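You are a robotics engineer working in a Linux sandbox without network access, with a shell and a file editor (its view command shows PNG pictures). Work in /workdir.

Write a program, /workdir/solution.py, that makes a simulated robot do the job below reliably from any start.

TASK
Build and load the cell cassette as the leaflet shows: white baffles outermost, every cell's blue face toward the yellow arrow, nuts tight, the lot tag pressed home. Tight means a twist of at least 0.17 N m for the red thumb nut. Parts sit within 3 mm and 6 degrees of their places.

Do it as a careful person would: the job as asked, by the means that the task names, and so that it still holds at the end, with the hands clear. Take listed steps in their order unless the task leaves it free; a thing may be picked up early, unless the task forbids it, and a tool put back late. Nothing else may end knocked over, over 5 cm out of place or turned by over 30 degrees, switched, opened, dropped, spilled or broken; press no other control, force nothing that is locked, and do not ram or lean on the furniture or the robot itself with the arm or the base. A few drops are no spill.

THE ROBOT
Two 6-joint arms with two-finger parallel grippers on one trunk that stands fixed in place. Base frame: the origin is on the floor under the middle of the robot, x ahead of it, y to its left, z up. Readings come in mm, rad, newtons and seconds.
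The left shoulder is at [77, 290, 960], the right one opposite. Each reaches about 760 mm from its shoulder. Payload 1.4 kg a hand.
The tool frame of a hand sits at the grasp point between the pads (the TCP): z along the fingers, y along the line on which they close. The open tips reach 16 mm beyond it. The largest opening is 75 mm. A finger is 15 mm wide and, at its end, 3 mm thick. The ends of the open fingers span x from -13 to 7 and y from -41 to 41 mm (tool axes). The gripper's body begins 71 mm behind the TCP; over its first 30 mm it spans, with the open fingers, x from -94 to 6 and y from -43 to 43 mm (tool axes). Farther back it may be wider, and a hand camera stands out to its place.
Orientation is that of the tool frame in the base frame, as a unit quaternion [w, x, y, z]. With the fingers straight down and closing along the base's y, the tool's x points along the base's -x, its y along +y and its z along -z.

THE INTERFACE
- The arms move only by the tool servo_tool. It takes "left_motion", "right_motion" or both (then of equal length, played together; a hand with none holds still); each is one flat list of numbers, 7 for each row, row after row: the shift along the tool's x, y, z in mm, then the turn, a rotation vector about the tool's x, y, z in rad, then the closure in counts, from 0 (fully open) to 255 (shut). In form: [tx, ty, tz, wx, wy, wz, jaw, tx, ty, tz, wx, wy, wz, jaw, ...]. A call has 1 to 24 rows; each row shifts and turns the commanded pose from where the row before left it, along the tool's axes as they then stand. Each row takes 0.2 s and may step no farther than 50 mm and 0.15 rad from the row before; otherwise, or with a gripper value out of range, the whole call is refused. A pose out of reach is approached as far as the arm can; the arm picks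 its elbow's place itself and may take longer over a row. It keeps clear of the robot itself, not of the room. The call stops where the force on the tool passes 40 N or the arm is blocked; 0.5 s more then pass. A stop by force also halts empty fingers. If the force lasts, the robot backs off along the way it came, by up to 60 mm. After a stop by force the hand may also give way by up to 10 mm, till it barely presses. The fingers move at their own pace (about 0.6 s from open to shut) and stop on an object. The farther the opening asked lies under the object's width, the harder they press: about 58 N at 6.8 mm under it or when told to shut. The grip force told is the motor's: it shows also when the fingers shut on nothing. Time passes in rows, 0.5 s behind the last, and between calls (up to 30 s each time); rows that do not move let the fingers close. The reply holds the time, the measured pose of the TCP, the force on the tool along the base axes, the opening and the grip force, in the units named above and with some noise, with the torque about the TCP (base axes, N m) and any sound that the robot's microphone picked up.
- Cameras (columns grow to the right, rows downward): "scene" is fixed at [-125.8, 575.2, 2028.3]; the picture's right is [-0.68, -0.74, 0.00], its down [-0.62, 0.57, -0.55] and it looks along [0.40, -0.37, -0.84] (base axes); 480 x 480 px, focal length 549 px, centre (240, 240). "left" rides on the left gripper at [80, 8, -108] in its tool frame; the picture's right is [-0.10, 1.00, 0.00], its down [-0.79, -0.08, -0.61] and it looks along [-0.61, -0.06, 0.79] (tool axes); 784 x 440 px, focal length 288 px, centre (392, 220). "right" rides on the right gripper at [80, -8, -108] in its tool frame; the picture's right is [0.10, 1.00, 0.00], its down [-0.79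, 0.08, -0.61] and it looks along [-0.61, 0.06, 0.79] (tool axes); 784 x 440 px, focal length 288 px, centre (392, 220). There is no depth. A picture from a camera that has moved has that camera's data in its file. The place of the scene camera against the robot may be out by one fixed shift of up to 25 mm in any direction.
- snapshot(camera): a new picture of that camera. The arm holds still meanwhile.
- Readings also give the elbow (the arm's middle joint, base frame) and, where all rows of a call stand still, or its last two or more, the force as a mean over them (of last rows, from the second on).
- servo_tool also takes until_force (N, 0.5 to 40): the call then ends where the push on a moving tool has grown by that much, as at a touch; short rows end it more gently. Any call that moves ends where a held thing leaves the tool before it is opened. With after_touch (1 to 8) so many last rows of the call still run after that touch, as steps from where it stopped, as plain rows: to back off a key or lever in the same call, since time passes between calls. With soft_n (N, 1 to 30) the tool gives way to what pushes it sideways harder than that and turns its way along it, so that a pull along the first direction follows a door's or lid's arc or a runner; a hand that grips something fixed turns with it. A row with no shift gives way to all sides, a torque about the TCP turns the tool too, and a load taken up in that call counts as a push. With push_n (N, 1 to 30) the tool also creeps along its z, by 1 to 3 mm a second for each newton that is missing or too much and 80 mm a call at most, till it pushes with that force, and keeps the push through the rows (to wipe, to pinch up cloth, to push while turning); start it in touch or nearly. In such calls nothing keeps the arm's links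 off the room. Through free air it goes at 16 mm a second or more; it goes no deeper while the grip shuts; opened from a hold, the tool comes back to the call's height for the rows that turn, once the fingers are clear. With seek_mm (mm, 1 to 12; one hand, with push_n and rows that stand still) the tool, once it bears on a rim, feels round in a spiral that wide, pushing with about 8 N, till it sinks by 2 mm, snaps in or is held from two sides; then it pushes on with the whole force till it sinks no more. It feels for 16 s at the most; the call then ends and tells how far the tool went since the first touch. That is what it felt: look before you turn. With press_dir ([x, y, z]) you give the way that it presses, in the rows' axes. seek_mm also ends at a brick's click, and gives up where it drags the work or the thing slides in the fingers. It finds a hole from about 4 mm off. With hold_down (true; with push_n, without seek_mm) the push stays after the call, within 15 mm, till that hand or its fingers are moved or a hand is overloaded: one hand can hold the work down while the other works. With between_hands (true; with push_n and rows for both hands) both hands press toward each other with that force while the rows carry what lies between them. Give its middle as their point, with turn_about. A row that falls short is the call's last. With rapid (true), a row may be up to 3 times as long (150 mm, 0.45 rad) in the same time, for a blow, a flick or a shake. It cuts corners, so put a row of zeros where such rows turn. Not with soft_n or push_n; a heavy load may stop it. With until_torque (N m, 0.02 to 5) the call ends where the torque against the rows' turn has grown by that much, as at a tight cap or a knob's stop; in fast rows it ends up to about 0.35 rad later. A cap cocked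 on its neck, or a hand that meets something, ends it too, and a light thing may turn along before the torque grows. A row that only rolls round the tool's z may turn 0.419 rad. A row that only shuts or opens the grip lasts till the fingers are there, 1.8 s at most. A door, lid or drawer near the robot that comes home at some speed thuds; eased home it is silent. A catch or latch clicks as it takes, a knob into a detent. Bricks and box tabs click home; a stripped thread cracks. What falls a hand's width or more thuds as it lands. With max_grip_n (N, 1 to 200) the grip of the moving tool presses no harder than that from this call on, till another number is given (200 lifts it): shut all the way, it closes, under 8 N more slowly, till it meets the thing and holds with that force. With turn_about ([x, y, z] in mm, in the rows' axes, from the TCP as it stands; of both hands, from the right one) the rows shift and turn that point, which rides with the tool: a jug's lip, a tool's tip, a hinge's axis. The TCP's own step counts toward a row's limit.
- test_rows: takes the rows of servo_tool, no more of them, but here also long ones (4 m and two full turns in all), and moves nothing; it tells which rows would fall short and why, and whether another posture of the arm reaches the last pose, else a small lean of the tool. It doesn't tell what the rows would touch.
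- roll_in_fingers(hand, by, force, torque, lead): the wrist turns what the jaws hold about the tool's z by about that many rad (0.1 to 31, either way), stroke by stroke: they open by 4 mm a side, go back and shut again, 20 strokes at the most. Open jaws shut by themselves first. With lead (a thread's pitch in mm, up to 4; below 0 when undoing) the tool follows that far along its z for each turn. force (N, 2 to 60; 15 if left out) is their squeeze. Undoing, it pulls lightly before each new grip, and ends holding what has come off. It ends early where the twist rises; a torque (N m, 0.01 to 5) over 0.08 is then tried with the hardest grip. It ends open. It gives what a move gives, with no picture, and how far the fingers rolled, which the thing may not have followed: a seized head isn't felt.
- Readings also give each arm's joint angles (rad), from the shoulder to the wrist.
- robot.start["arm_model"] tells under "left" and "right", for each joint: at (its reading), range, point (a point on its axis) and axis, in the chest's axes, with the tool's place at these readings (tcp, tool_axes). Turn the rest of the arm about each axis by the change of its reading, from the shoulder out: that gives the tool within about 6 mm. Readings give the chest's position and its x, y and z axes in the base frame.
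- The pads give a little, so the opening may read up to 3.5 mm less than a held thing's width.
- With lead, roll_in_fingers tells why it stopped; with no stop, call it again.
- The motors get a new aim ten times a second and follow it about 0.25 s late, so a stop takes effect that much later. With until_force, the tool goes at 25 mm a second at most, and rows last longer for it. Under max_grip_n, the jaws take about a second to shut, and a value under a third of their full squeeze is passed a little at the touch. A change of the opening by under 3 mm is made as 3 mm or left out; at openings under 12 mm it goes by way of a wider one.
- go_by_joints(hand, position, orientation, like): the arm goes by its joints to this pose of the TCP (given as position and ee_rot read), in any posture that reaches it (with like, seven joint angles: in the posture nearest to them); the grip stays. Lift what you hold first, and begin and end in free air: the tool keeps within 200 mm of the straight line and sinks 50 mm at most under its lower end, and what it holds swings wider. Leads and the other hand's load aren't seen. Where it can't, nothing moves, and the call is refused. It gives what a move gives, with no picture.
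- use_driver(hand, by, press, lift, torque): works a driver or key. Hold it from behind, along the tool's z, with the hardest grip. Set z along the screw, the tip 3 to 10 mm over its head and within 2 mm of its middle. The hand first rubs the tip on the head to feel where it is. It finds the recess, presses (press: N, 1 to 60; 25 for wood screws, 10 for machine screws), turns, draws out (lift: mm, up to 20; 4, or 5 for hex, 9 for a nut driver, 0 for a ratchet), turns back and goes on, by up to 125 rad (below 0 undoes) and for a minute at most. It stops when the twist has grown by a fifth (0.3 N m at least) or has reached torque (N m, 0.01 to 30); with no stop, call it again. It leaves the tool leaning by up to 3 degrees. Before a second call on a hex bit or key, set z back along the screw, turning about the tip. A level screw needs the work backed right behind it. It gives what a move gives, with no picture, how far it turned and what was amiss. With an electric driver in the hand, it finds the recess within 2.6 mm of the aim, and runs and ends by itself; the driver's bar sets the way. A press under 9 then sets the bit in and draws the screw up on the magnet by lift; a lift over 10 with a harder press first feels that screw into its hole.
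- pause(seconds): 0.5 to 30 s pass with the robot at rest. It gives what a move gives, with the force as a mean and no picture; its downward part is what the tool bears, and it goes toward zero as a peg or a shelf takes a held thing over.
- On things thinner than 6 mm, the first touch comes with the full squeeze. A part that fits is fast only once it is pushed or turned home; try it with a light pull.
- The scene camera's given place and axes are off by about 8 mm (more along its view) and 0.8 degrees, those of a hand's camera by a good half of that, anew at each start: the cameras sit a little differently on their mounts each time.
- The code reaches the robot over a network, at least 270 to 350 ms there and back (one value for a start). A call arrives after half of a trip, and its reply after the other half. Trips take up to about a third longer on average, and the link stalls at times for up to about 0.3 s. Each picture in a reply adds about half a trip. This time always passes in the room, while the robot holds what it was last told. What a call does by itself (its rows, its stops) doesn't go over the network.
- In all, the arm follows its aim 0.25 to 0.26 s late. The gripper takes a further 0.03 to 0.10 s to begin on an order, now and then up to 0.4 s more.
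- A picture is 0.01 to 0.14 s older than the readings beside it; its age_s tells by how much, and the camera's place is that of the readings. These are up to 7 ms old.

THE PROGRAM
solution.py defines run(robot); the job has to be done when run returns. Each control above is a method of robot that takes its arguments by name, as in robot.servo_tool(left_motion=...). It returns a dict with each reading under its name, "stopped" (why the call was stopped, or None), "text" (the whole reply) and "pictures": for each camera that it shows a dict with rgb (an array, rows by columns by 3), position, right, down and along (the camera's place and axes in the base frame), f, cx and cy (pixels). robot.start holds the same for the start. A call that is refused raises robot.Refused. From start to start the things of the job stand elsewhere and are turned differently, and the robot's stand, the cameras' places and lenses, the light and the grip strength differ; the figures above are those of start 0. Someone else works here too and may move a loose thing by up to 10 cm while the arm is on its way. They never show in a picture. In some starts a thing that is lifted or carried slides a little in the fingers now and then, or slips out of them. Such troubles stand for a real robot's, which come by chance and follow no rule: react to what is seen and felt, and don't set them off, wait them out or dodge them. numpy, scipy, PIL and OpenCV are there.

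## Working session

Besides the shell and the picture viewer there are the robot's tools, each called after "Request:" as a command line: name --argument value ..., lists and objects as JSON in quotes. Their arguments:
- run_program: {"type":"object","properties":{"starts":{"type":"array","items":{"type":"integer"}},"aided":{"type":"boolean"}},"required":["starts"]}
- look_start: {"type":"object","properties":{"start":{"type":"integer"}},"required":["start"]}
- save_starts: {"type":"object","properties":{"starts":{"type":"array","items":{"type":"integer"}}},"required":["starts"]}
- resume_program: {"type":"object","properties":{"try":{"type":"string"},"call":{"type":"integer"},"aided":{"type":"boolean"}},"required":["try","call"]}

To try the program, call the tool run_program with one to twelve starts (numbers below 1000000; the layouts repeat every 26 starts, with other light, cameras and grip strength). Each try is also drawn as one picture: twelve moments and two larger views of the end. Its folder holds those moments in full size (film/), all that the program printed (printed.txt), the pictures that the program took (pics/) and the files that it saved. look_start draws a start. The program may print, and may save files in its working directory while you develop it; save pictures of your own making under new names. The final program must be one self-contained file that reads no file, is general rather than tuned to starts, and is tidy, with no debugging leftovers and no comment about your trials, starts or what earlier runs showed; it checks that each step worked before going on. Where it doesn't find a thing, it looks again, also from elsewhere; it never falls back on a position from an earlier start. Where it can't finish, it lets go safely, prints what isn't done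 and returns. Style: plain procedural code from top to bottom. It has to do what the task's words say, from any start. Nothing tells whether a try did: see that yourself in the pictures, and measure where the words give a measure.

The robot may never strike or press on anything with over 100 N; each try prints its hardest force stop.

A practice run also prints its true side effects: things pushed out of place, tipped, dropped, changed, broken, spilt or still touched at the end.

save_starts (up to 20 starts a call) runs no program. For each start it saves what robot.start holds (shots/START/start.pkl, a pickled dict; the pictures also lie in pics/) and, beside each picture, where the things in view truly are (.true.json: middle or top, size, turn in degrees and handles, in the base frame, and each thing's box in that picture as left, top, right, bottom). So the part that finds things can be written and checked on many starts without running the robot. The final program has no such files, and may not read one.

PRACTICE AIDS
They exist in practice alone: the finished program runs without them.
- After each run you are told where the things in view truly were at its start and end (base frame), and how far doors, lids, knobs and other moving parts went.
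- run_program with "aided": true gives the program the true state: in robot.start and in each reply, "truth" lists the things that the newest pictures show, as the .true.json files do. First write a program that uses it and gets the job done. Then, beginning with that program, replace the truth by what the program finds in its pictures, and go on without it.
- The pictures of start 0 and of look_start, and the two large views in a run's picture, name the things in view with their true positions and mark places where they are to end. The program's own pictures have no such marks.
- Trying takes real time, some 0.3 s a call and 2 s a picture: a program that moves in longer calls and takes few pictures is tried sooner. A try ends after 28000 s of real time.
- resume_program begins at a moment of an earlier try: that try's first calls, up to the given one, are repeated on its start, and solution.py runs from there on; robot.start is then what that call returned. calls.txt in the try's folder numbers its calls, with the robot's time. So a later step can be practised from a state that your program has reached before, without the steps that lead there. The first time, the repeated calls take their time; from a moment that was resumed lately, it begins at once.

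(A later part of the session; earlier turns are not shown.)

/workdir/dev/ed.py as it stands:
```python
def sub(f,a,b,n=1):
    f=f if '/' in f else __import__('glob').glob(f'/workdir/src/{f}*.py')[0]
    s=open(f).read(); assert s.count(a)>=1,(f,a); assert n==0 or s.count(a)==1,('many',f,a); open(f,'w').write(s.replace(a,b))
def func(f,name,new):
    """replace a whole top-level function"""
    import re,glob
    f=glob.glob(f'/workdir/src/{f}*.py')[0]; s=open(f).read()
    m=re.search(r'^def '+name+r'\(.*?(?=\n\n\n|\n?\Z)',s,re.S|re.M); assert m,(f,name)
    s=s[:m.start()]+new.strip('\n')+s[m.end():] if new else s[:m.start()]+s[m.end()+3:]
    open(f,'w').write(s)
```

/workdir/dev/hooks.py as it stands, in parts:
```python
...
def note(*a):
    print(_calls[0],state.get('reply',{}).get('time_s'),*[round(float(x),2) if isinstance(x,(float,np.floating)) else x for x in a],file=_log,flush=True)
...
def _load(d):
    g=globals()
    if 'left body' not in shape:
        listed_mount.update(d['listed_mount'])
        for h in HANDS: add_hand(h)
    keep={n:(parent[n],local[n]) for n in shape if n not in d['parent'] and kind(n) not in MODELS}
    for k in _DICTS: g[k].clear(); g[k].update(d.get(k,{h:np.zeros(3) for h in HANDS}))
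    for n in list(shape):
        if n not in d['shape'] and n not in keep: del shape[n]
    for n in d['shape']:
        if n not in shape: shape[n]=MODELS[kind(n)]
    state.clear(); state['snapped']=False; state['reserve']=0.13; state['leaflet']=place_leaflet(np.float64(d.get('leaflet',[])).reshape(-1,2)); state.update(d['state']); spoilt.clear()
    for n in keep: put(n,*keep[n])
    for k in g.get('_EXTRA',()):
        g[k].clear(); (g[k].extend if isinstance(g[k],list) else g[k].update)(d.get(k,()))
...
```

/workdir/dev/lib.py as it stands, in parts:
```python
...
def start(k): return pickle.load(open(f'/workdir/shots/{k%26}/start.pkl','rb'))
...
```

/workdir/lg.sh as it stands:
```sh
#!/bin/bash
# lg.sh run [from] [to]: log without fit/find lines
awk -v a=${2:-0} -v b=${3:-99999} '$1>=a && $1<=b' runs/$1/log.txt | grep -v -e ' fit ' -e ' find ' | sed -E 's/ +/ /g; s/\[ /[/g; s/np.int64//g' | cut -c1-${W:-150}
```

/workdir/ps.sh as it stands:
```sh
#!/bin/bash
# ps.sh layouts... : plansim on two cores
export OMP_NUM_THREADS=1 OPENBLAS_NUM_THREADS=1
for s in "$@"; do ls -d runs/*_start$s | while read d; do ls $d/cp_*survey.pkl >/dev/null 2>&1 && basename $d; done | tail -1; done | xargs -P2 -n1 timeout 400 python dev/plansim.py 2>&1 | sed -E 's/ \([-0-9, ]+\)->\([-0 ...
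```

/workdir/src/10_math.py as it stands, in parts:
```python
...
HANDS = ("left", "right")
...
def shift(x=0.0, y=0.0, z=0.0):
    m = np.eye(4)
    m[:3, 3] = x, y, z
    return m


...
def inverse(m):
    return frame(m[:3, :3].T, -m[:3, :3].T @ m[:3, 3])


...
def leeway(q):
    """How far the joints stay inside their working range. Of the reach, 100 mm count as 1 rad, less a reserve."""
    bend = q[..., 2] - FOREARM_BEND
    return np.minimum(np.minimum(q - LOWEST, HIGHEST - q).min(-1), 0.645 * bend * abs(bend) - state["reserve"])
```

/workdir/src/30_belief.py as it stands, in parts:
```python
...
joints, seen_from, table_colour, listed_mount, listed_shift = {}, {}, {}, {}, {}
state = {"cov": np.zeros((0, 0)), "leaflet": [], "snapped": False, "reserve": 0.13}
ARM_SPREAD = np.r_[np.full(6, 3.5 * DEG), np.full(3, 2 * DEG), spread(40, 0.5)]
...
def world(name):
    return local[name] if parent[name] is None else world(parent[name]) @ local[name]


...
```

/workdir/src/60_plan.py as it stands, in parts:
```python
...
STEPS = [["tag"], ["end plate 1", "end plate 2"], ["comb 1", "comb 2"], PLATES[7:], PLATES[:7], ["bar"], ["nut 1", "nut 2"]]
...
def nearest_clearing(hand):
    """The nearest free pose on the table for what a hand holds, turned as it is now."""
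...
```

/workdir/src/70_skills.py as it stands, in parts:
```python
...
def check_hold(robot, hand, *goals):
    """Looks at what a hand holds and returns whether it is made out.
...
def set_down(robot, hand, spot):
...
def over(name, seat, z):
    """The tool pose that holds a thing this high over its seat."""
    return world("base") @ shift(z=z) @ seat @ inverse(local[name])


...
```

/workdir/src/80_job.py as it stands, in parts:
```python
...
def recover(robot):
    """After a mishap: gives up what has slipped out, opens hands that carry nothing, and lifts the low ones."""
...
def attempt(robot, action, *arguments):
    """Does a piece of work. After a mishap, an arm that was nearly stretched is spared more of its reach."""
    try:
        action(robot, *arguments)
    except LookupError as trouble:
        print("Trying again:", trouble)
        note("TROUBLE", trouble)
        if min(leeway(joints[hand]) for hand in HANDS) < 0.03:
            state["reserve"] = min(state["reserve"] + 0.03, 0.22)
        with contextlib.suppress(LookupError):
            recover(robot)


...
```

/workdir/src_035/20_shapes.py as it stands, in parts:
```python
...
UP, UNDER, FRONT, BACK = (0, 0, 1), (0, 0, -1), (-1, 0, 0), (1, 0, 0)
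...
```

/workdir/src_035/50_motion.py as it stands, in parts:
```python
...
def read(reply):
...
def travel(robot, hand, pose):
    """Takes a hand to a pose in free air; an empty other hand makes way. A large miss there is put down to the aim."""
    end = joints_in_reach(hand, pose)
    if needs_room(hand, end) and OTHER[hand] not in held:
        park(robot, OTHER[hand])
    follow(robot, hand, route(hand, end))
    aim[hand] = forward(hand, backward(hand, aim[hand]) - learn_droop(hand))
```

View /workdir/v/a.png

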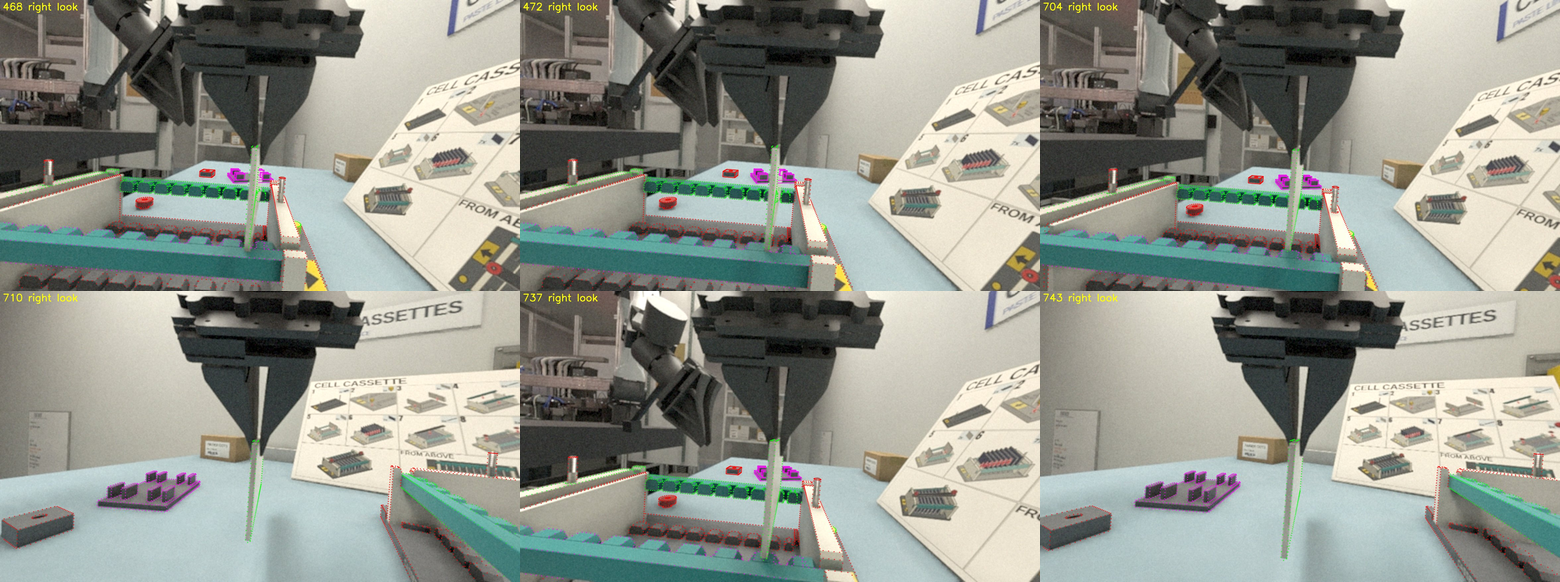

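```bash
cd /workdir; export OMP_NUM_THREADS=1; sed -i 's/"reserve": 0.13}/"reserve": 0.15}/' src/30_belief.py; sed -i "s/state\['reserve'\]=0.13/state['reserve']=0.15/" dev/hooks.py; cat > /tmp/e.py <<'EOF'
exec(open('/workdir/dev/ed.py').read())
sub('80','''        if min(leeway(joints[hand]) for hand in HANDS) < 0.03:
            state["reserve"] = min(state["reserve"] + 0.03, 0.22)
        with contextlib.suppress(LookupError):
            recover(robot)
''','''        stretched = min(leeway(joints[hand]) for hand in HANDS) < 0
        with contextlib.suppress(LookupError):
            recover(robot)
        state["reserve"] = min(state["reserve"] + 0.04 * stretched, 0.23)
''')
EOF
python /tmp/e.py; (W=300 ./ps.sh $(seq 104 127) 76 103 > /tmp/ps.out 2>&1 &) ; sleep 570; cat /tmp/ps.out
```

```text
(no output)
```

```bash
cd /workdir; cat /tmp/ps.out; pgrep -fa plansim | head -5; grep -n reserve src/*.py | cut -c1-150
```

```text
6911 xargs -P2 -n1 timeout 400 python dev/plansim.py
7080 timeout 400 python dev/plansim.py 035_start121
7092 timeout 400 python dev/plansim.py 035_start123
src/10_math.py:141:    """How far the joints stay inside their working range. Of the reach, 100 mm count as 1 rad, less a reserve."""
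src/10_math.py:143:    return np.minimum(np.minimum(q - LOWEST, HIGHEST - q).min(-1), 0.645 * bend * abs(bend) - state["reserve"])
src/30_belief.py:8:state = {"cov": np.zeros((0, 0)), "leaflet": [], "snapped": False, "reserve": 0.15}
src/60_plan.py:195:    before = dict(parent), dict(local), state["reserve"]
src/60_plan.py:197:    state["reserve"] += 0.04
src/60_plan.py:204:        state["reserve"] = before[2]
src/80_job.py:156:    if state["reserve"] < 0.09:
src/80_job.py:158:    state["reserve"] = 0.08
src/80_job.py:197:        state["reserve"] = min(state["reserve"] + 0.04 * stretched, 0.23)
```

```bash
cd /workdir; cat build.py; tail -32 dev/hooks.py; sleep 200; cat /tmp/ps.out
```

```text
"""build.py [exp.py] [state file to embed for resume_program]"""
import glob,sys,gzip,base64,pickle
src=''.join(open(f).read() for f in sorted(glob.glob('src/*.py')))
src+=open('dev/hooks.py').read()
for a in sys.argv[1:]:
    if a.endswith('.py'): src+='\n'+open(a).read()
    else:
        raw=(gzip.open if a.endswith('.gz') else open)(a,'rb').read(); n=int(a.split('/')[-1].split('_')[1])
        src+=f'\nimport base64,zlib\n_load(pickle.loads(zlib.decompress(base64.b64decode({base64.b64encode(__import__("zlib").compress(raw))!r})))); _calls[0]={n}\n'
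        src+='wake=survey=lambda robot: None\n'
src+='''
_run=run
def run(robot):
    import traceback
    try: _run(_R(robot))
    except Exception: print(traceback.format_exc()[-60:]); note(traceback.format_exc())
'''
compile(src,'solution.py','exec'); open('solution.py','w').write(src)
    T=state.get('truth') or []
    if isinstance(T,dict): T=T.get('things') or sum([v if isinstance(v,list) else [] for v in T.values()],[])
    b=[t for t in T if t['name']=='cassette base']
    if b: state['tb']=b[0]
    if 'tb' not in state or 'base' not in shape: return
    b=state['tb']; B=on_table(*b['centre'][:2],b['yaw']*DEG)@shift(13)
    for n in shape:
        if kind(n) in _TN and (parent[n] in HANDS or parent[n]=='base' and n not in done):
            me=carry(inverse(world('base')),middle(n)); c=[(carry(inverse(B),t['centre']),t) for t in T if _TN[kind(n)] in t['name']]
            if c:
                p,t=min(c,key=lambda c:norm(c[0]-me))
                if norm(p[:2])<200 and norm(p-me)<40: note('   TRUE',n,p.round(1),'err',(me-p).round(1),'tilt',t.get('tilt'))
def trace(view,label=''):
    try: _truth()
    except Exception as e: note('truth?',repr(e))
    im=cv2.resize(view['rgb'],None,fx=2,fy=2,interpolation=cv2.INTER_CUBIC); im=(255*(im/max(1,np.percentile(view['rgb'],99.5))).clip(0,1)**.7).astype(np.uint8)
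    for i,n in enumerate(n for n in shape if n.split()[0] not in HANDS):
        uv=project(view,carry(inverse(world(view['hand']+' eye'))@world(n),visible(view,n)['at']))
        for u,v in uv: cv2.circle(im,(int(((u+.5)*2-.5)*16),int(((v+.5)*2-.5)*16)),14,[(255,0,0),(0,255,0),(255,0,255)][i%3],-1,cv2.LINE_AA,4)
    im=im[::-1,::-1,::-1].copy(); cv2.putText(im,f"{view['call']} {view['hand']} {label}",(8,30),0,1,(0,255,255),2)
    cv2.imwrite(f"ov_{view['call']:04d}.jpg",im,[cv2.IMWRITE_JPEG_QUALITY,85])
class _R:
    def __init__(s,r): s.r=r; s.start=r.start; s.Refused=r.Refused
    def __getattr__(s,k):
        def f(**kw):
            o=getattr(s.r,k)(**kw); _calls[0]+=1
            if o.get('time_s',0)>min(CAP,_last[0]+STEPCAP): raise SystemError('dev cap')
            if o.get('truth'): state['truth']=o['truth']
            extra=[l for l in o['text'].split('\n') if 'reach' in l or l and not l.startswith(('left','right','chest','time_s','truth','stops so far'))]
            if extra and k!='snapshot': note('TEXT',k,' | '.join(extra)[:400])
            return o
        return f
034_start105 OK 40 s: tag,
034_start104 OK 64 s: rack >(472, -232, -12) [5] | base >(433, 3, -89) [6] | rack >(519, -235, 1) [14]
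034_start107 OK 49 s: tag, comb 1, nut 1, nut 2, rack >(477, -223, -18) [5] | rack >(537, -211, -8) [14]
034_start106 OK 75 s: bar, nut 2, base >(433, 47, 72) [0] | tag, rack >(473, -288, 16) [5] | nut 1, base >(395, -30, 92) [6] | rack >(537, -262, 8) [14]
034_start108 OK 67 s: tag, bar (362, 135, -90) | Hl | RAKED nut 2 (603, 74, 64) {'left': 'bar'} | Hr->(345, 84, -92) | nut 2, bar, base >(420, 92, -85) [4] | comb 2,
034_start109 OK 75 s: tag, nut 1, bar (327, -27, 92) | Hl | RAKED nut 2 (622, 75, 87) {'left': 'bar'} | Hr->(339, -43, -85) | nut 2, bar, base >(436, -16, -115) [2] | comb 2,
034_start110 OK 32 s: 
034_start111 OK 31 s: tag,
034_start113 OK 47 s: tag, nut 2, comb 2, nut 1, rack >(467, -206, -21) [5] | rack >(523, -258, 17) [14]
034_start112 OK 62 s: bar, nut 1, base >(390, -4, 91) [0] | tag, RAKED comb 2 (617, 54, -53) {} | nut 2,
034_start114 OK 78 s: bar, base >(453, 54, 74) [0] | base >(430, 79, 82) [4] | nut 1, nut 2, rack >(475, -202, -145) [5] | rack >(543, -209, -166) [14]
034_start115 OK 99 s: tag, bar (341, -45, -97) | Hr | RAKED nut 1 (660, -276, -111) {'right': 'bar'} | Hl->(494, 401, -160) | nut 1, comb 1, nut 1, comb 2, base >(417, -7, -100) [2] | nut 2, rack >(451, -371, -23) [5] | rack >(506, -363, -11) [14]
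035_start116 OK 59 s: tag, comb 1, nut 2, rack >(464, -177, 26) [6] | rack >(507, -153, 2) [14]
035_start117 OK 108 s: tag, bar (570, 133, 88) | Hr | Hl | RAKED comb 2 (611, 163, -69) {'left': 'bar'} | Hr->(309, -97, 100) | bar, rack >(471, -193, -8) [5] | nut 1, nut 2, bar, base >(376, 54, -83) [6] | rack >(513, -203, 0) [14]
035_start118 OK 104 s: bar (408, -71, -92) | Hl | RAKED tag (645, 146, -17) {'left': 'bar'} | Hr->(495, -524, 1) | bar (408, -71, -92) | Hl | Hr | RAKED tag (581, 91, -17) {'right': 'bar'} | Hl->(384, -96, 92) | tag, comb 2, nut 1, bar, base >(514, -5, 104) [2] | bar, rack >(522, -372, 22) [6]
035_start119 OK 58 s: tag, rack >(517, -155, -4) [5] | bar, nut 1, base >(444, 81, -85) [6] | rack >(559, -152, -2) [14]
035_start120 OK 47 s: comb 1, bar, base >(493, 12, 103) [0] | tag, base >(434, 14, 92) [2] | comb 2,
035_start122 OK 48 s: tag, comb 1, bar, nut 2, base >(425, -7, 67) [2] | comb 2,
035_start121 OK 100 s: comb 2, bar, base >(403, 87, 66) [0] | tag, bar (338, 45, -93) | Hr | Hl | RAKED nut 1 (602, -103, -162) {'left': 'bar'} | Hr->(468, -305, -2) | base >(365, 78, 92) [6]
035_start124 OK 42 s: tag, nut 1,
035_start123 OK 85 s: bar, nut 1, base >(476, -70, -163) [2] | comb 2, nut 2, rack >(465, -272, 23) [5] | nut 2, base >(466, -63, 174) [6] | nut 2, rack >(512, -319, 8) [14]
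035_start125 OK 55 s: tag, nut 1, comb 2, rack >(464, -240, -12) [5] | rack >(531, -251, 15) [14]
035_start126 OK 75 s: tag, tag, nut 2, comb 2, rack >(477, -214, -5) [5] | rack >(532, -192, 8) [14]
035_start127 OK 30 s: tag,
033_start103 OK 37 s: tag, bar, base >(406, 83, -76) [6]
```

```bash
cd /workdir; tail -1 /tmp/ps.out; cat > exp/tagbias.py <<'EOF'
_insert=insert; _sv=side_views; _n=[0]
def insert(robot,hand,name,seat):
    global side_views
    _n[0]+=1
    if _n[0]>1: return _insert(robot,hand,name,seat)
    k=int(abs(robot.start['left_position'][0])*10+abs(robot.start['right_position'][1])*10)%5
    bias=(-5.0,3.0,-2.5,5.5,0.0)[k]
    y=(inverse(world('base'))@over(name,seat,0))[:3,1]
    note('BIAS',bias,y)
    if bias==0:
        travel(robot,hand,over(name,seat,24)); check_hold(robot,hand,'base'); set_down(robot,hand,nearest_clearing(hand)); raise LookupError('test put away')
    side_views=lambda *a: iter(())
    try: return _insert(robot,hand,name,shift(*bias*np.cross(UP,y))@seat)
    finally: side_views=_sv
STEPS[1:]=[]
EOF
python build.py exp/tagbias.py; rm -rf runs/034_*/pics; find runs -path 'runs/034_*' \( -name 'ov_*.jpg' \) -delete; du -sh runs
```

```text
033_start103 OK 37 s: tag, bar, base >(406, 83, -76) [6]
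3.7G	runs
```

Request:
run_program --starts '[121,108,122,105,110,127,124,123]'

```text
start 121: the program ran to its end; ended at 1632 s after 585 calls; force stops 0; side effects: none; picture: runs/036_start121/film.png
truly, at the start (base frame, mm): cassette base middle [483.0, 75.0, 790.0], turned 92.0 degrees; end plate middle [483.0, 449.0, 781.0], turned -71.0 degrees; side comb middle [390.0, 259.0, 747.0], turned -1.0 degrees; end plate middle [500.0, 398.0, 781.0], turned -71.0 degrees; side comb middle [453.0, 329.0, 747.0], turned 180.0 degrees; baffle plate middle [536.0, -170.0, 780.0], turned -90.0 degrees; half-cut solar cell middle [382.0, -170.0, 780.0], turned -90.0 degrees; half-cut solar cell middle [404.0, -170.0, 780.0], turned -90.0 degrees; half-cut solar cell middle [426.0, -170.0, 780.0], turned -90.0 degrees; half-cut solar cell middle [448.0, -170.0, 780.0], turned -90.0 degrees; half-cut solar cell middle [470.0, -170.0, 780.0], turned -90.0 degrees; half-cut solar cell middle [492.0, -170.0, 780.0], turned -90.0 degrees; half-cut solar cell middle [514.0, -170.0, 780.0], turned -90.0 degrees; baffle plate middle [558.0, -170.0, 780.0], turned -90.0 degrees; locking bar middle [338.0, 47.0, 745.0], turned -92.0 degrees; red thumb nut middle [296.0, -135.0, 747.0], turned 35.0 degrees
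truly, at the end (base frame, mm): cassette base middle [469.0, 79.0, 790.0], turned 93.0 degrees; end plate middle [483.0, 449.0, 781.0], turned -71.0 degrees; end plate middle [500.0, 398.0, 781.0], turned -71.0 degrees; side comb middle [453.0, 329.0, 747.0], turned 180.0 degrees; baffle plate middle [541.0, -228.0, 780.0], turned -98.0 degrees; half-cut solar cell middle [388.0, -207.0, 780.0], turned -98.0 degrees; half-cut solar cell middle [410.0, -210.0, 780.0], turned -98.0 degrees; half-cut solar cell middle [431.0, -213.0, 780.0], turned -98.0 degrees; half-cut solar cell middle [453.0, -216.0, 780.0], turned -98.0 degrees; half-cut solar cell middle [475.0, -219.0, 780.0], turned -98.0 degrees; half-cut solar cell middle [497.0, -222.0, 780.0], turned -98.0 degrees; half-cut solar cell middle [519.0, -225.0, 780.0], turned -98.0 degrees; baffle plate middle [562.0, -230.0, 780.0], turned -98.0 degrees; locking bar middle [322.0, 72.0, 745.0], turned 89.0 degrees; red thumb nut middle [296.0, -135.0, 747.0], turned 35.0 degrees; red thumb nut middle [344.0, -103.0, 747.0], turned 105.0 degrees
Giving up: too many attempts
Not done: tag

start 108: the program ran to its end; ended at 352 s after 141 calls; force stops 0; side effects: none; picture: runs/036_start108/film.png
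truly, at the start (base frame, mm): cassette base middle [492.0, 126.0, 790.0], turned -93.0 degrees; end plate middle [512.0, 484.0, 781.0], turned -88.0 degrees; side comb middle [530.0, 313.0, 747.0], turned 0.0 degrees; end plate middle [514.0, 430.0, 781.0], turned -88.0 degrees; side comb middle [576.0, 363.0, 747.0], turned 2.0 degrees; baffle plate middle [608.0, -185.0, 780.0], turned -109.0 degrees; half-cut solar cell middle [462.0, -136.0, 780.0], turned -109.0 degrees; half-cut solar cell middle [483.0, -143.0, 780.0], turned -109.0 degrees; half-cut solar cell middle [504.0, -150.0, 780.0], turned -109.0 degrees; half-cut solar cell middle [525.0, -157.0, 780.0], turned -109.0 degrees; half-cut solar cell middle [545.0, -164.0, 780.0], turned -109.0 degrees; half-cut solar cell middle [566.0, -171.0, 780.0], turned -109.0 degrees; half-cut solar cell middle [587.0, -178.0, 780.0], turned -109.0 degrees; baffle plate middle [629.0, -192.0, 780.0], turned -109.0 degrees; locking bar middle [365.0, 133.0, 745.0], turned -91.0 degrees; red thumb nut middle [339.0, -173.0, 747.0], turned -101.0 degrees
truly, at the end (base frame, mm): cassette base middle [493.0, 125.0, 790.0], turned -93.0 degrees; end plate middle [512.0, 484.0, 781.0], turned -88.0 degrees; side comb middle [530.0, 313.0, 747.0], turned 0.0 degrees; end plate middle [514.0, 430.0, 781.0], turned -88.0 degrees; side comb middle [576.0, 363.0, 747.0], turned 2.0 degrees; baffle plate middle [608.0, -185.0, 780.0], turned -109.0 degrees; half-cut solar cell middle [462.0, -136.0, 780.0], turned -109.0 degrees; half-cut solar cell middle [483.0, -143.0, 780.0], turned -109.0 degrees; half-cut solar cell middle [504.0, -150.0, 780.0], turned -109.0 degrees; half-cut solar cell middle [525.0,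 -157.0, 780.0], turned -109.0 degrees; half-cut solar cell middle [545.0, -164.0, 780.0], turned -109.0 degrees; half-cut solar cell middle [566.0, -171.0, 780.0], turned -109.0 degrees; half-cut solar cell middle [587.0, -178.0, 780.0], turned -109.0 degrees; baffle plate middle [629.0, -192.0, 780.0], turned -109.0 degrees; locking bar middle [365.0, 133.0, 745.0], turned -91.0 degrees; red thumb nut middle [339.0, -173.0, 747.0], turned -101.0 degrees
The cassette is built and loaded.

start 122: the program ran to its end; ended at 570 s after 207 calls; force stops 0; side effects: none; picture: runs/036_start122/film.png
truly, at the start (base frame, mm): cassette base middle [503.0, -82.0, 790.0], turned 82.0 degrees; end plate middle [527.0, 332.0, 781.0], turned -59.0 degrees; side comb middle [454.0, 134.0, 747.0], turned 4.0 degrees; end plate middle [555.0, 286.0, 781.0], turned -59.0 degrees; side comb middle [583.0, 196.0, 747.0], turned -8.0 degrees; baffle plate middle [455.0, -338.0, 780.0], turned -68.0 degrees; half-cut solar cell middle [313.0, -396.0, 780.0], turned -68.0 degrees; half-cut solar cell middle [333.0, -388.0, 780.0], turned -68.0 degrees; half-cut solar cell middle [354.0, -379.0, 780.0], turned -68.0 degrees; half-cut solar cell middle [374.0, -371.0, 780.0], turned -68.0 degrees; half-cut solar cell middle [394.0, -363.0, 780.0], turned -68.0 degrees; half-cut solar cell middle [415.0, -354.0, 780.0], turned -68.0 degrees; half-cut solar cell middle [435.0, -346.0, 780.0], turned -68.0 degrees; baffle plate middle [476.0, -330.0, 780.0], turned -68.0 degrees; locking bar middle [307.0, -51.0, 745.0], turned -87.0 degrees; red thumb nut middle [362.0, -220.0, 747.0], turned 53.0 degrees
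truly, at the end (base frame, mm): cassette base middle [503.0, -82.0, 790.0], turned 82.0 degrees; end plate middle [527.0, 332.0, 781.0], turned -59.0 degrees; side comb middle [454.0, 134.0, 747.0], turned 4.0 degrees; end plate middle [555.0, 286.0, 781.0], turned -59.0 degrees; side comb middle [583.0, 196.0, 747.0], turned -8.0 degrees; baffle plate middle [455.0, -338.0, 780.0], turned -68.0 degrees; half-cut solar cell middle [313.0, -396.0, 780.0], turned -68.0 degrees; half-cut solar cell middle [333.0, -388.0, 780.0], turned -68.0 degrees; half-cut solar cell middle [354.0, -379.0, 780.0], turned -68.0 degrees; half-cut solar cell middle [374.0, -371.0, 780.0], turned -68.0 degrees; half-cut solar cell middle [394.0, -363.0, 780.0], turned -68.0 degrees; half-cut solar cell middle [415.0, -354.0, 780.0], turned -68.0 degrees; half-cut solar cell middle [435.0, -346.0, 780.0], turned -68.0 degrees; baffle plate middle [476.0, -330.0, 780.0], turned -68.0 degrees; locking bar middle [307.0, -51.0, 745.0], turned -87.0 degrees; red thumb nut middle [362.0, -219.0, 747.0], turned 53.0 degrees
Trying again: test put away
Trying again: tag is not where it was
Trying again: tag is not where it was
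The cassette is built and loaded.

start 105: the program ran to its end; ended at 534 s after 214 calls; force stops 0; side effects: none; picture: runs/036_start105/film.png
truly, at the start (base frame, mm): cassette base middle [460.0, -27.0, 790.0], turned -88.0 degrees; end plate middle [486.0, 321.0, 781.0], turned -85.0 degrees; side comb middle [433.0, 149.0, 747.0], turned 3.0 degrees; end plate middle [491.0, 268.0, 781.0], turned -85.0 degrees; side comb middle [468.0, 203.0, 747.0], turned -3.0 degrees; baffle plate middle [551.0, -284.0, 780.0], turned -83.0 degrees; half-cut solar cell middle [398.0, -303.0, 780.0], turned -83.0 degrees; half-cut solar cell middle [420.0, -300.0, 780.0], turned -83.0 degrees; half-cut solar cell middle [442.0, -298.0, 780.0], turned -83.0 degrees; half-cut solar cell middle [464.0, -295.0, 780.0], turned -83.0 degrees; half-cut solar cell middle [486.0, -292.0, 780.0], turned -83.0 degrees; half-cut solar cell middle [507.0, -289.0, 780.0], turned -83.0 degrees; half-cut solar cell middle [529.0, -286.0, 780.0], turned -83.0 degrees; baffle plate middle [573.0, -281.0, 780.0], turned -83.0 degrees; locking bar middle [308.0, -42.0, 745.0], turned -92.0 degrees; red thumb nut middle [321.0, -206.0, 747.0], turned -70.0 degrees
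truly, at the end (base frame, mm): cassette base middle [455.0, -28.0, 790.0], turned -90.0 degrees; end plate middle [486.0, 321.0, 781.0], turned -85.0 degrees; side comb middle [433.0, 149.0, 747.0], turned 3.0 degrees; end plate middle [491.0, 268.0, 781.0], turned -85.0 degrees; side comb middle [468.0, 203.0, 747.0], turned -3.0 degrees; baffle plate middle [551.0, -284.0, 780.0], turned -83.0 degrees; half-cut solar cell middle [398.0, -303.0, 780.0], turned -83.0 degrees; half-cut solar cell middle [420.0, -300.0, 780.0], turned -83.0 degrees; half-cut solar cell middle [442.0, -298.0, 780.0], turned -83.0 degrees; half-cut solar cell middle [464.0, -295.0, 780.0], turned -83.0 degrees; half-cut solar cell middle [486.0, -292.0, 780.0], turned -83.0 degrees; half-cut solar cell middle [507.0, -289.0, 780.0], turned -83.0 degrees; half-cut solar cell middle [529.0, -286.0, 780.0], turned -83.0 degrees; baffle plate middle [573.0, -281.0, 780.0], turned -83.0 degrees; locking bar middle [308.0, -42.0, 745.0], turned -92.0 degrees; red thumb nut middle [321.0, -206.0, 747.0], turned -70.0 degrees
Trying again: stopped in row 13 (left hand): the held thing left the tool; the commanded pose is now the measured one
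Trying again: stopped in row 20 (right hand): the held thing left the tool; the commanded pose is now the measured one
The cassette is built and loaded.

start 110: the program ran to its end; ended at 315 s after 155 calls; force stops 0; side effects: none; picture: runs/036_start110/film.png
truly, at the start (base frame, mm): cassette base middle [419.0, -31.0, 790.0], turned -109.0 degrees; end plate middle [452.0, 371.0, 781.0], turned -104.0 degrees; side comb middle [408.0, 197.0, 747.0], turned -2.0 degrees; end plate middle [439.0, 318.0, 781.0], turned -104.0 degrees; side comb middle [383.0, 259.0, 747.0], turned 1.0 degrees; baffle plate middle [511.0, -294.0, 780.0], turned -78.0 degrees; half-cut solar cell middle [360.0, -327.0, 780.0], turned -78.0 degrees; half-cut solar cell middle [382.0, -323.0, 780.0], turned -78.0 degrees; half-cut solar cell middle [403.0, -318.0, 780.0], turned -78.0 degrees; half-cut solar cell middle [425.0, -313.0, 780.0], turned -78.0 degrees; half-cut solar cell middle [446.0, -308.0, 780.0], turned -78.0 degrees; half-cut solar cell middle [468.0, -304.0, 780.0], turned -78.0 degrees; half-cut solar cell middle [489.0, -299.0, 780.0], turned -78.0 degrees; baffle plate middle [532.0, -290.0, 780.0], turned -78.0 degrees; locking bar middle [249.0, 29.0, 745.0], turned -85.0 degrees; red thumb nut middle [284.0, -234.0, 747.0], turned 176.0 degrees
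truly, at the end (base frame, mm): cassette base middle [419.0, -31.0, 790.0], turned -109.0 degrees; end plate middle [452.0, 371.0, 781.0], turned -104.0 degrees; side comb middle [408.0, 197.0, 747.0], turned -2.0 degrees; end plate middle [439.0, 318.0, 781.0], turned -104.0 degrees; side comb middle [383.0, 259.0, 747.0], turned 1.0 degrees; baffle plate middle [511.0, -294.0, 780.0], turned -78.0 degrees; half-cut solar cell middle [360.0, -327.0, 780.0], turned -78.0 degrees; half-cut solar cell middle [382.0, -323.0, 780.0], turned -78.0 degrees; half-cut solar cell middle [403.0, -318.0, 780.0], turned -78.0 degrees; half-cut solar cell middle [425.0, -313.0, 780.0], turned -78.0 degrees; half-cut solar cell middle [446.0, -308.0, 780.0], turned -78.0 degrees; half-cut solar cell middle [468.0, -304.0, 780.0], turned -78.0 degrees; half-cut solar cell middle [489.0, -299.0, 780.0], turned -78.0 degrees; baffle plate middle [532.0, -290.0, 780.0], turned -78.0 degrees; locking bar middle [249.0, 29.0, 745.0], turned -85.0 degrees; red thumb nut middle [284.0, -234.0, 747.0], turned 176.0 degrees
The cassette is built and loaded.

start 127: the program ran to its end; ended at 297 s after 129 calls; force stops 0; side effects: none; picture: runs/036_start127/film.png
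truly, at the start (base frame, mm): cassette base middle [511.0, 62.0, 790.0], turned -84.0 degrees; end plate middle [525.0, 433.0, 781.0], turned -103.0 degrees; side comb middle [510.0, 249.0, 747.0], turned 0.0 degrees; end plate middle [513.0, 381.0, 781.0], turned -103.0 degrees; side comb middle [586.0, 290.0, 747.0], turned 179.0 degrees; baffle plate middle [579.0, -263.0, 780.0], turned -120.0 degrees; half-cut solar cell middle [446.0, -186.0, 780.0], turned -120.0 degrees; half-cut solar cell middle [465.0, -197.0, 780.0], turned -120.0 degrees; half-cut solar cell middle [484.0, -208.0, 780.0], turned -120.0 degrees; half-cut solar cell middle [503.0, -219.0, 780.0], turned -120.0 degrees; half-cut solar cell middle [522.0, -230.0, 780.0], turned -120.0 degrees; half-cut solar cell middle [541.0, -241.0, 780.0], turned -120.0 degrees; half-cut solar cell middle [560.0, -252.0, 780.0], turned -120.0 degrees; baffle plate middle [599.0, -273.0, 780.0], turned -120.0 degrees; locking bar middle [351.0, 45.0, 745.0], turned -92.0 degrees; red thumb nut middle [327.0, -147.0, 747.0], turned 53.0 degrees
truly, at the end (base frame, mm): cassette base middle [511.0, 62.0, 790.0], turned -84.0 degrees; end plate middle [525.0, 433.0, 781.0], turned -103.0 degrees; side comb middle [510.0, 249.0, 747.0], turned 0.0 degrees; end plate middle [513.0, 381.0, 781.0], turned -103.0 degrees; side comb middle [586.0, 290.0, 747.0], turned 179.0 degrees; baffle plate middle [579.0, -263.0, 780.0], turned -120.0 degrees; half-cut solar cell middle [446.0, -186.0, 780.0], turned -120.0 degrees; half-cut solar cell middle [465.0, -197.0, 780.0], turned -120.0 degrees; half-cut solar cell middle [484.0, -208.0, 780.0], turned -120.0 degrees; half-cut solar cell middle [503.0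, -219.0, 780.0], turned -120.0 degrees; half-cut solar cell middle [522.0, -230.0, 780.0], turned -120.0 degrees; half-cut solar cell middle [541.0, -241.0, 780.0], turned -120.0 degrees; half-cut solar cell middle [560.0, -252.0, 780.0], turned -120.0 degrees; baffle plate middle [599.0, -273.0, 780.0], turned -120.0 degrees; locking bar middle [351.0, 45.0, 745.0], turned -92.0 degrees; red thumb nut middle [327.0, -147.0, 747.0], turned 53.0 degrees
The cassette is built and loaded.

start 124: the program ran to its end; ended at 606 s after 244 calls; force stops 0; side effects: none; picture: runs/036_start124/film.png
truly, at the start (base frame, mm): cassette base middle [478.0, 29.0, 790.0], turned -89.0 degrees; end plate middle [665.0, 414.0, 781.0], turned -84.0 degrees; side comb middle [540.0, 230.0, 747.0], turned -8.0 degrees; end plate middle [670.0, 360.0, 781.0], turned -84.0 degrees; side comb middle [576.0, 304.0, 747.0], turned 178.0 degrees; baffle plate middle [530.0, -250.0, 780.0], turned -107.0 degrees; half-cut solar cell middle [383.0, -204.0, 780.0], turned -107.0 degrees; half-cut solar cell middle [404.0, -211.0, 780.0], turned -107.0 degrees; half-cut solar cell middle [425.0, -217.0, 780.0], turned -107.0 degrees; half-cut solar cell middle [446.0, -224.0, 780.0], turned -107.0 degrees; half-cut solar cell middle [467.0, -231.0, 780.0], turned -107.0 degrees; half-cut solar cell middle [488.0, -237.0, 780.0], turned -107.0 degrees; half-cut solar cell middle [509.0, -244.0, 780.0], turned -107.0 degrees; baffle plate middle [551.0, -257.0, 780.0], turned -107.0 degrees; locking bar middle [332.0, 119.0, 745.0], turned -87.0 degrees; red thumb nut middle [652.0, -94.0, 747.0], turned -115.0 degrees
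truly, at the end (base frame, mm): cassette base middle [478.0, 29.0, 790.0], turned -89.0 degrees; end plate middle [665.0, 414.0, 781.0], turned -84.0 degrees; side comb middle [540.0, 230.0, 747.0], turned -8.0 degrees; end plate middle [670.0, 360.0, 781.0], turned -84.0 degrees; side comb middle [576.0, 304.0, 747.0], turned 178.0 degrees; baffle plate middle [530.0, -250.0, 780.0], turned -107.0 degrees; half-cut solar cell middle [383.0, -204.0, 780.0], turned -107.0 degrees; half-cut solar cell middle [404.0, -211.0, 780.0], turned -107.0 degrees; half-cut solar cell middle [425.0, -217.0, 780.0], turned -107.0 degrees; half-cut solar cell middle [446.0, -224.0, 780.0], turned -107.0 degrees; half-cut solar cell middle [467.0, -231.0, 780.0], turned -107.0 degrees; half-cut solar cell middle [488.0, -237.0, 780.0], turned -107.0 degrees; half-cut solar cell middle [509.0, -244.0, 780.0], turned -107.0 degrees; baffle plate middle [551.0, -257.0, 780.0], turned -107.0 degrees; locking bar middle [387.0, 536.0, 745.0], turned 132.0 degrees; red thumb nut middle [652.0, -94.0, 747.0], turned -115.0 degrees
Trying again: test put away
Trying again: no way to fetch bar
The cassette is built and loaded.

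start 123: the program ran to its end; ended at 354 s after 130 calls; force stops 0; side effects: none; picture: runs/036_start123/film.png
truly, at the start (base frame, mm): cassette base middle [539.0, -56.0, 790.0], turned -88.0 degrees; end plate middle [512.0, 348.0, 781.0], turned -69.0 degrees; side comb middle [519.0, 221.0, 747.0], turned -2.0 degrees; end plate middle [531.0, 297.0, 781.0], turned -69.0 degrees; side comb middle [564.0, 162.0, 747.0], turned 180.0 degrees; baffle plate middle [576.0, -307.0, 780.0], turned -82.0 degrees; half-cut solar cell middle [423.0, -328.0, 780.0], turned -82.0 degrees; half-cut solar cell middle [445.0, -325.0, 780.0], turned -82.0 degrees; half-cut solar cell middle [467.0, -322.0, 780.0], turned -82.0 degrees; half-cut solar cell middle [489.0, -319.0, 780.0], turned -82.0 degrees; half-cut solar cell middle [510.0, -316.0, 780.0], turned -82.0 degrees; half-cut solar cell middle [532.0, -313.0, 780.0], turned -82.0 degrees; half-cut solar cell middle [554.0, -310.0, 780.0], turned -82.0 degrees; baffle plate middle [597.0, -304.0, 780.0], turned -82.0 degrees; locking bar middle [380.0, 46.0, 745.0], turned -102.0 degrees; red thumb nut middle [396.0, -113.0, 747.0], turned -9.0 degrees
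truly, at the end (base frame, mm): cassette base middle [538.0, -56.0, 790.0], turned -88.0 degrees; end plate middle [512.0, 348.0, 781.0], turned -69.0 degrees; side comb middle [519.0, 221.0, 747.0], turned -2.0 degrees; end plate middle [531.0, 297.0, 781.0], turned -69.0 degrees; side comb middle [564.0, 162.0, 747.0], turned 180.0 degrees; baffle plate middle [576.0, -307.0, 780.0], turned -82.0 degrees; half-cut solar cell middle [423.0, -328.0, 780.0], turned -82.0 degrees; half-cut solar cell middle [445.0, -325.0, 780.0], turned -82.0 degrees; half-cut solar cell middle [467.0, -322.0, 780.0], turned -82.0 degrees; half-cut solar cell middle [489.0, -319.0, 780.0], turned -82.0 degrees; half-cut solar cell middle [510.0, -316.0, 780.0], turned -82.0 degrees; half-cut solar cell middle [532.0, -313.0, 780.0], turned -82.0 degrees; half-cut solar cell middle [554.0, -310.0, 780.0], turned -82.0 degrees; baffle plate middle [597.0, -304.0, 780.0], turned -82.0 degrees; locking bar middle [380.0, 46.0, 745.0], turned -102.0 degrees; red thumb nut middle [396.0, -113.0, 747.0], turned -9.0 degrees
The cassette is built and loaded.
```

```bash
cd /workdir; for s in 108 122 105 110 127 124 123; do echo "$s $(grep -E ' (BIAS|dipped|pushed|PRESSED|FOUND|TROUBLE|RAKED|STOPOVER|HANDOVER)' runs/036_start$s/log.txt | sed -E 's/^[0-9]+ [0-9.]+ //; s/\] \[.*//; s/ +/ /g; s/\([0-9, ]+\)//; s/stopped in row.*: the held.*/slip/; s/\(array.*//' | tr '\n' ';' | cut -c1-700)"; done; echo; grep -E "TRANSFER|TROUBLE|STOPOVER|DRAGGED|HANDOVER|RAKE|FOUND|course|BIAS" runs/036_start121/log.txt | cut -c1-130 | head -50
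```

```text
108 STOPOVER tag left [360.15 578.49] 0;STOPOVER tag left [361.67 511.55] 0;BIAS -2.5 [-0.71 0.71 0. ];dipped [ 1.94 -1.23 9.45;dipped [-0.6 -0.08 8.41;pushed  [-1.02 -0.05 4.77];PRESSED True True [[ 0.25 -0.14 0.57]];
122 STOPOVER tag left [380.86 207.23] 0;BIAS 0.0 [ 0.26 -0.97 0. ];TROUBLE test put away;FOUND tag [ 362.91 -120.24 750.94;RAKED tag True [343.23 -56.49];FOUND tag [342.23 -67.75 748.51;STOPOVER tag left [376.81 50.81] 0;TROUBLE tag is not where it was;TROUBLE tag is not where it was;dipped [0.94 0.82 8.56;pushed  [1.39 1.13 3.87];PRESSED True True [[ 0.05 -0.05 -0.59]];
105 STOPOVER tag left [341.48 385.51] 0;TROUBLE slip;FOUND tag [338.22 407.3 751.84;STOPOVER tag left [ 327.1 -261.65] 0;STOPOVER tag right [ 324.38 -430.99] 0;BIAS -2.5 [-0.97 0.26 0. ];TROUBLE slip;FOUND tag [ 350.95 -149.81 748.22;STOPOVER tag right [ 308.36 -436.68] 0;dipped [-0.45 1.67 9.62;pushed  [-0.51 -0.21 4.03];PRESSED True True [[-0.1 -0.07 -0.27]];
110 BIAS -2.5 [-0.5 -0.87 0. ];dipped [ 0.04 -0.85 10.6 ;pushed  [ 0.02 -0.74 10.43];dipped [ 0.13 -1.44 10.31;pushed  [-0.22 -1.28 10.25];dipped [-0.13 -2.02 10.15;dipped [-0.13 0.32 10.45;pushed  [-1.19 1.2 10.46];dipped [-1.04 -0.6 9.35;pushed  [-2.08 0.15 6.03];pushed  [-2.23 0.21 3.97];PRESSED True True [[-0.11 -0.01 -0.42]];
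127 STOPOVER tag left [348.9 454.3] 0;BIAS 5.5 [-0.97 -0.26 -0. ];dipped [ 1.2 -2.47 10.25;dipped [ 0.35 -1.32 10.12;pushed  [-0.15 -1.24 9.95];dipped [ 1.01 -2.14 10.16;dipped [ 1.6 -0.27 9.29;pushed  [ 1.44 -0.23 5.15];PRESSED True True [[-0.08 -0.22 -0.2 ]];
124 STOPOVER tag left [447.35 516.19] 0;BIAS 0.0 [-0.87 -0.5 0. ];TROUBLE test put away;FOUND tag [379.55 198.23 750.97;HANDOVER bar left ;TROUBLE no way to fetch bar;RAKED tag True [301.83 242.06];FOUND tag [309.05 235.07 748.39;STOPOVER tag left [328.81 95.04] 0;dipped [ 0.74 -0.32 9.02;pushed  [ 0.52 -0.2 5.6 ];pushed  [ 0.8 -0.45 3.72];PRESSED True True [[-0.11 -0.12 -0.17]];
123 STOPOVER tag left [398.96 406.91] 0;BIAS 3.0 [-0.87 0.5 0. ];dipped [ 1.53 -1.08 9.79;dipped [1.92 0.08 9.22;dipped [ 1.71 -1.15 9.6 ;dipped [0.89 0.06 8.56;pushed  [1.02 0. 4.42];PRESSED True True [[-0. 0.15 0.06]];

24 85.2 course base 0.12 -5.88 [467.13  80.29] 89.87 [] ('base', 'left')
43 132.1 DRAGGED base [ 3.25 -5.49  0.12  0.02 -0.01  1.03] [-0.5   1.55 -2.35  1.38 -0.48  0.08]
45 139.3 STOPOVER tag left [405.21 510.89] 0
69 191.8 TRANSFER tag left [-141.3  -55.3   16. ] [ 0.14 -0.53 -0.84]
78 209.4 BIAS -2.5 [-0.26 -0.97  0.  ]
260 606.4 FOUND tag [532.07 -93.69 749.73] [-0.8  -0.01  0.6 ]
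260 606.4 course rack -3.9 -3.9 [ 472.89 -228.5 ] -11.67 [] ('rack', 'right')
280 675.2 DRAGGED rack [-0.97  4.91  0.02 -0.   -0.02  3.11] [ 1.1   4.12  0.85 -0.38 -0.87  2.43]
292 717.8 FOUND tag [ 588.86 -132.97  748.04] [-1.   -0.02 -0.04]
296 740.2 RAKE tag bar left [543.85 -12.68 903.42] [ 0.27 -0.67 -0.69] [526.02  32.55] [576.83 -96.38]
307 775.1 HANDOVER bar right (array([[  0.78,   0.62,  -0.11, 437.25],
322 812.8 HANDOVER bar left (array([[  0.  ,   0.99,  -0.16, 406.72],
346 897.4 RAKE tag bar left [544.56 -11.9  903.42] [ 0.26 -0.68 -0.69] [524.53  40.19] [574.27 -89.16]
357 932.5 HANDOVER bar right (array([[  -0.83,   -0.55,    0.1 ,  338.84],
371 968.3 HANDOVER bar left (array([[ -0.3 ,  -0.68,  -0.67, 467.33],
400 1057.9 RAKE tag bar left [543.36 -12.9  903.42] [ 0.27 -0.67 -0.69] [527.21  27.23] [ 578.94 -101.34]
410 1092.6 HANDOVER bar right (array([[  0.61,   0.7 ,  -0.36, 388.45],
424 1129.5 HANDOVER bar left (array([[  0.22,   0.89,  -0.4 , 475.41],
449 1191.0 STOPOVER nut 1 right [ 342.93 -106.43] 0
475 1289.9 RAKE tag None right [ 614.53 -139.47  758.47] [ 0.58 -0.22 -0.78] [ 526.8 -105.8] [511.36 -99.87]
489 1334.5 RAKED tag True [511.36 -99.87]
497 1364.2 FOUND tag [ 523.83 -102.6   747.5 ] [-1.    0.   -0.02]
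499 1388.0 RAKE tag None right [ 553.5  -101.44  757.85] [ 0.72 -0.01 -0.69] [ 508.01 -100.68] [ 490.54 -100.39]
513 1429.8 RAKED tag True [ 490.54 -100.39]
521 1460.0 FOUND tag [ 506.88 -100.96  747.54] [-1.   -0.   -0.01]
523 1479.5 course base 0.9 -5.1 [471.78  93.83] 93.62 ['comb 2'] ('base', 'left')
523 1479.5 STOPOVER comb 2 left [402.85 547.94] 0
562 1571.6 DRAGGED base [-4.7   1.66  0.06  0.02 -0.02 -1.15] [-0.72  0.9  -0.72  0.16 -0.31 -0.67]
562 1571.6 STOPOVER tag right [286.16 197.68] 0
```

```bash
cd /workdir; W=140 ./lg.sh 036_start121 78 256 | grep -v -E "tooth|arrive|route|push [0-9]|SOUGHT|hover" | head -60; W=140 ./lg.sh 036_start121 322 348 | grep -v -E "tooth|arrive|route" | head -20
```

```text
78 209.4 in hand [0.42 -0.01 0.46 0.01 -0.01 -0. ]
78 209.4 BIAS -2.5 [-0.26 -0.97 0. ]
82 222.8 NO SIDE VIEW
89 235.5 dipped [-0.36 -0.92 10.84] [-0.6, 1.3, 2.0]
96 247.3 NO SIDE VIEW
96 247.3 pushed (7, 15) [-0.79 -1.06 11.04]
98 250.7 NO SIDE VIEW
113 280.1 dipped [2.12 2.14 11.24] [0.8, 0.5, 3.2]
115 282.8 NO SIDE VIEW
122 295.4 dipped [-0.34 -0.4 11.37] [1.4, 0.4, 2.7]
129 307.3 NO SIDE VIEW
129 307.3 pushed (7, 15) [-1.32 -1.87 11.53]
131 310.5 NO SIDE VIEW
142 332.3 dipped [0.81 -0.48 11.54] [1.8, 0.9, 3.1]
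149 344.1 NO SIDE VIEW
149 344.1 pushed (7, 15) [-0.67 -3.79 11.61]
151 347.6 RETAKE 3.22
153 349.1 NO SIDE VIEW
168 379.3 dipped [0.28 0.28 11.53] [0.6, 1.8, 2.1]
175 391.1 NO SIDE VIEW
175 391.1 pushed (7, 15) [-0.22 -0.4 11.69]
177 394.7 NO SIDE VIEW
188 417.3 dipped [1.27 1.3 11.57] [1.3, 0.7, 2.7]
190 420.1 NO SIDE VIEW
204 449.9 NO SIDE VIEW
213 467.1 dipped [0.63 0.45 11.44] [-0.4, 0.9, 3.4]
220 479.6 NO SIDE VIEW
220 479.6 pushed (7, 15) [0.64 0.38 11.4 ]
236 516.3 CHECKPOINT tag wall 711 cpu 113
246 553.4 CHECKPOINT tag wall 742 cpu 122
252 573.9 LOCATE tag [531.91 -93.51 749.8 ] [-0.71 -0.36 0.6 ] [0.17 0.09] [0.54 0.62]
322 812.8 in hand [0.7 -0.02 0.97 -0.08 0.11 0.1 ]
322 812.8 HANDOVER bar left (array([[0. , 0.99, -0.16, 406.72],
340 856.1 SOUGHT bar False
343 867.0 SOUGHT bar True
343 867.0 CHECKPOINT tag wall 1095 cpu 222
346 897.4 RAKE tag bar left [544.56 -11.9 903.42] [0.26 -0.68 -0.69] [524.53 40.19] [574.27 -89.16]
```

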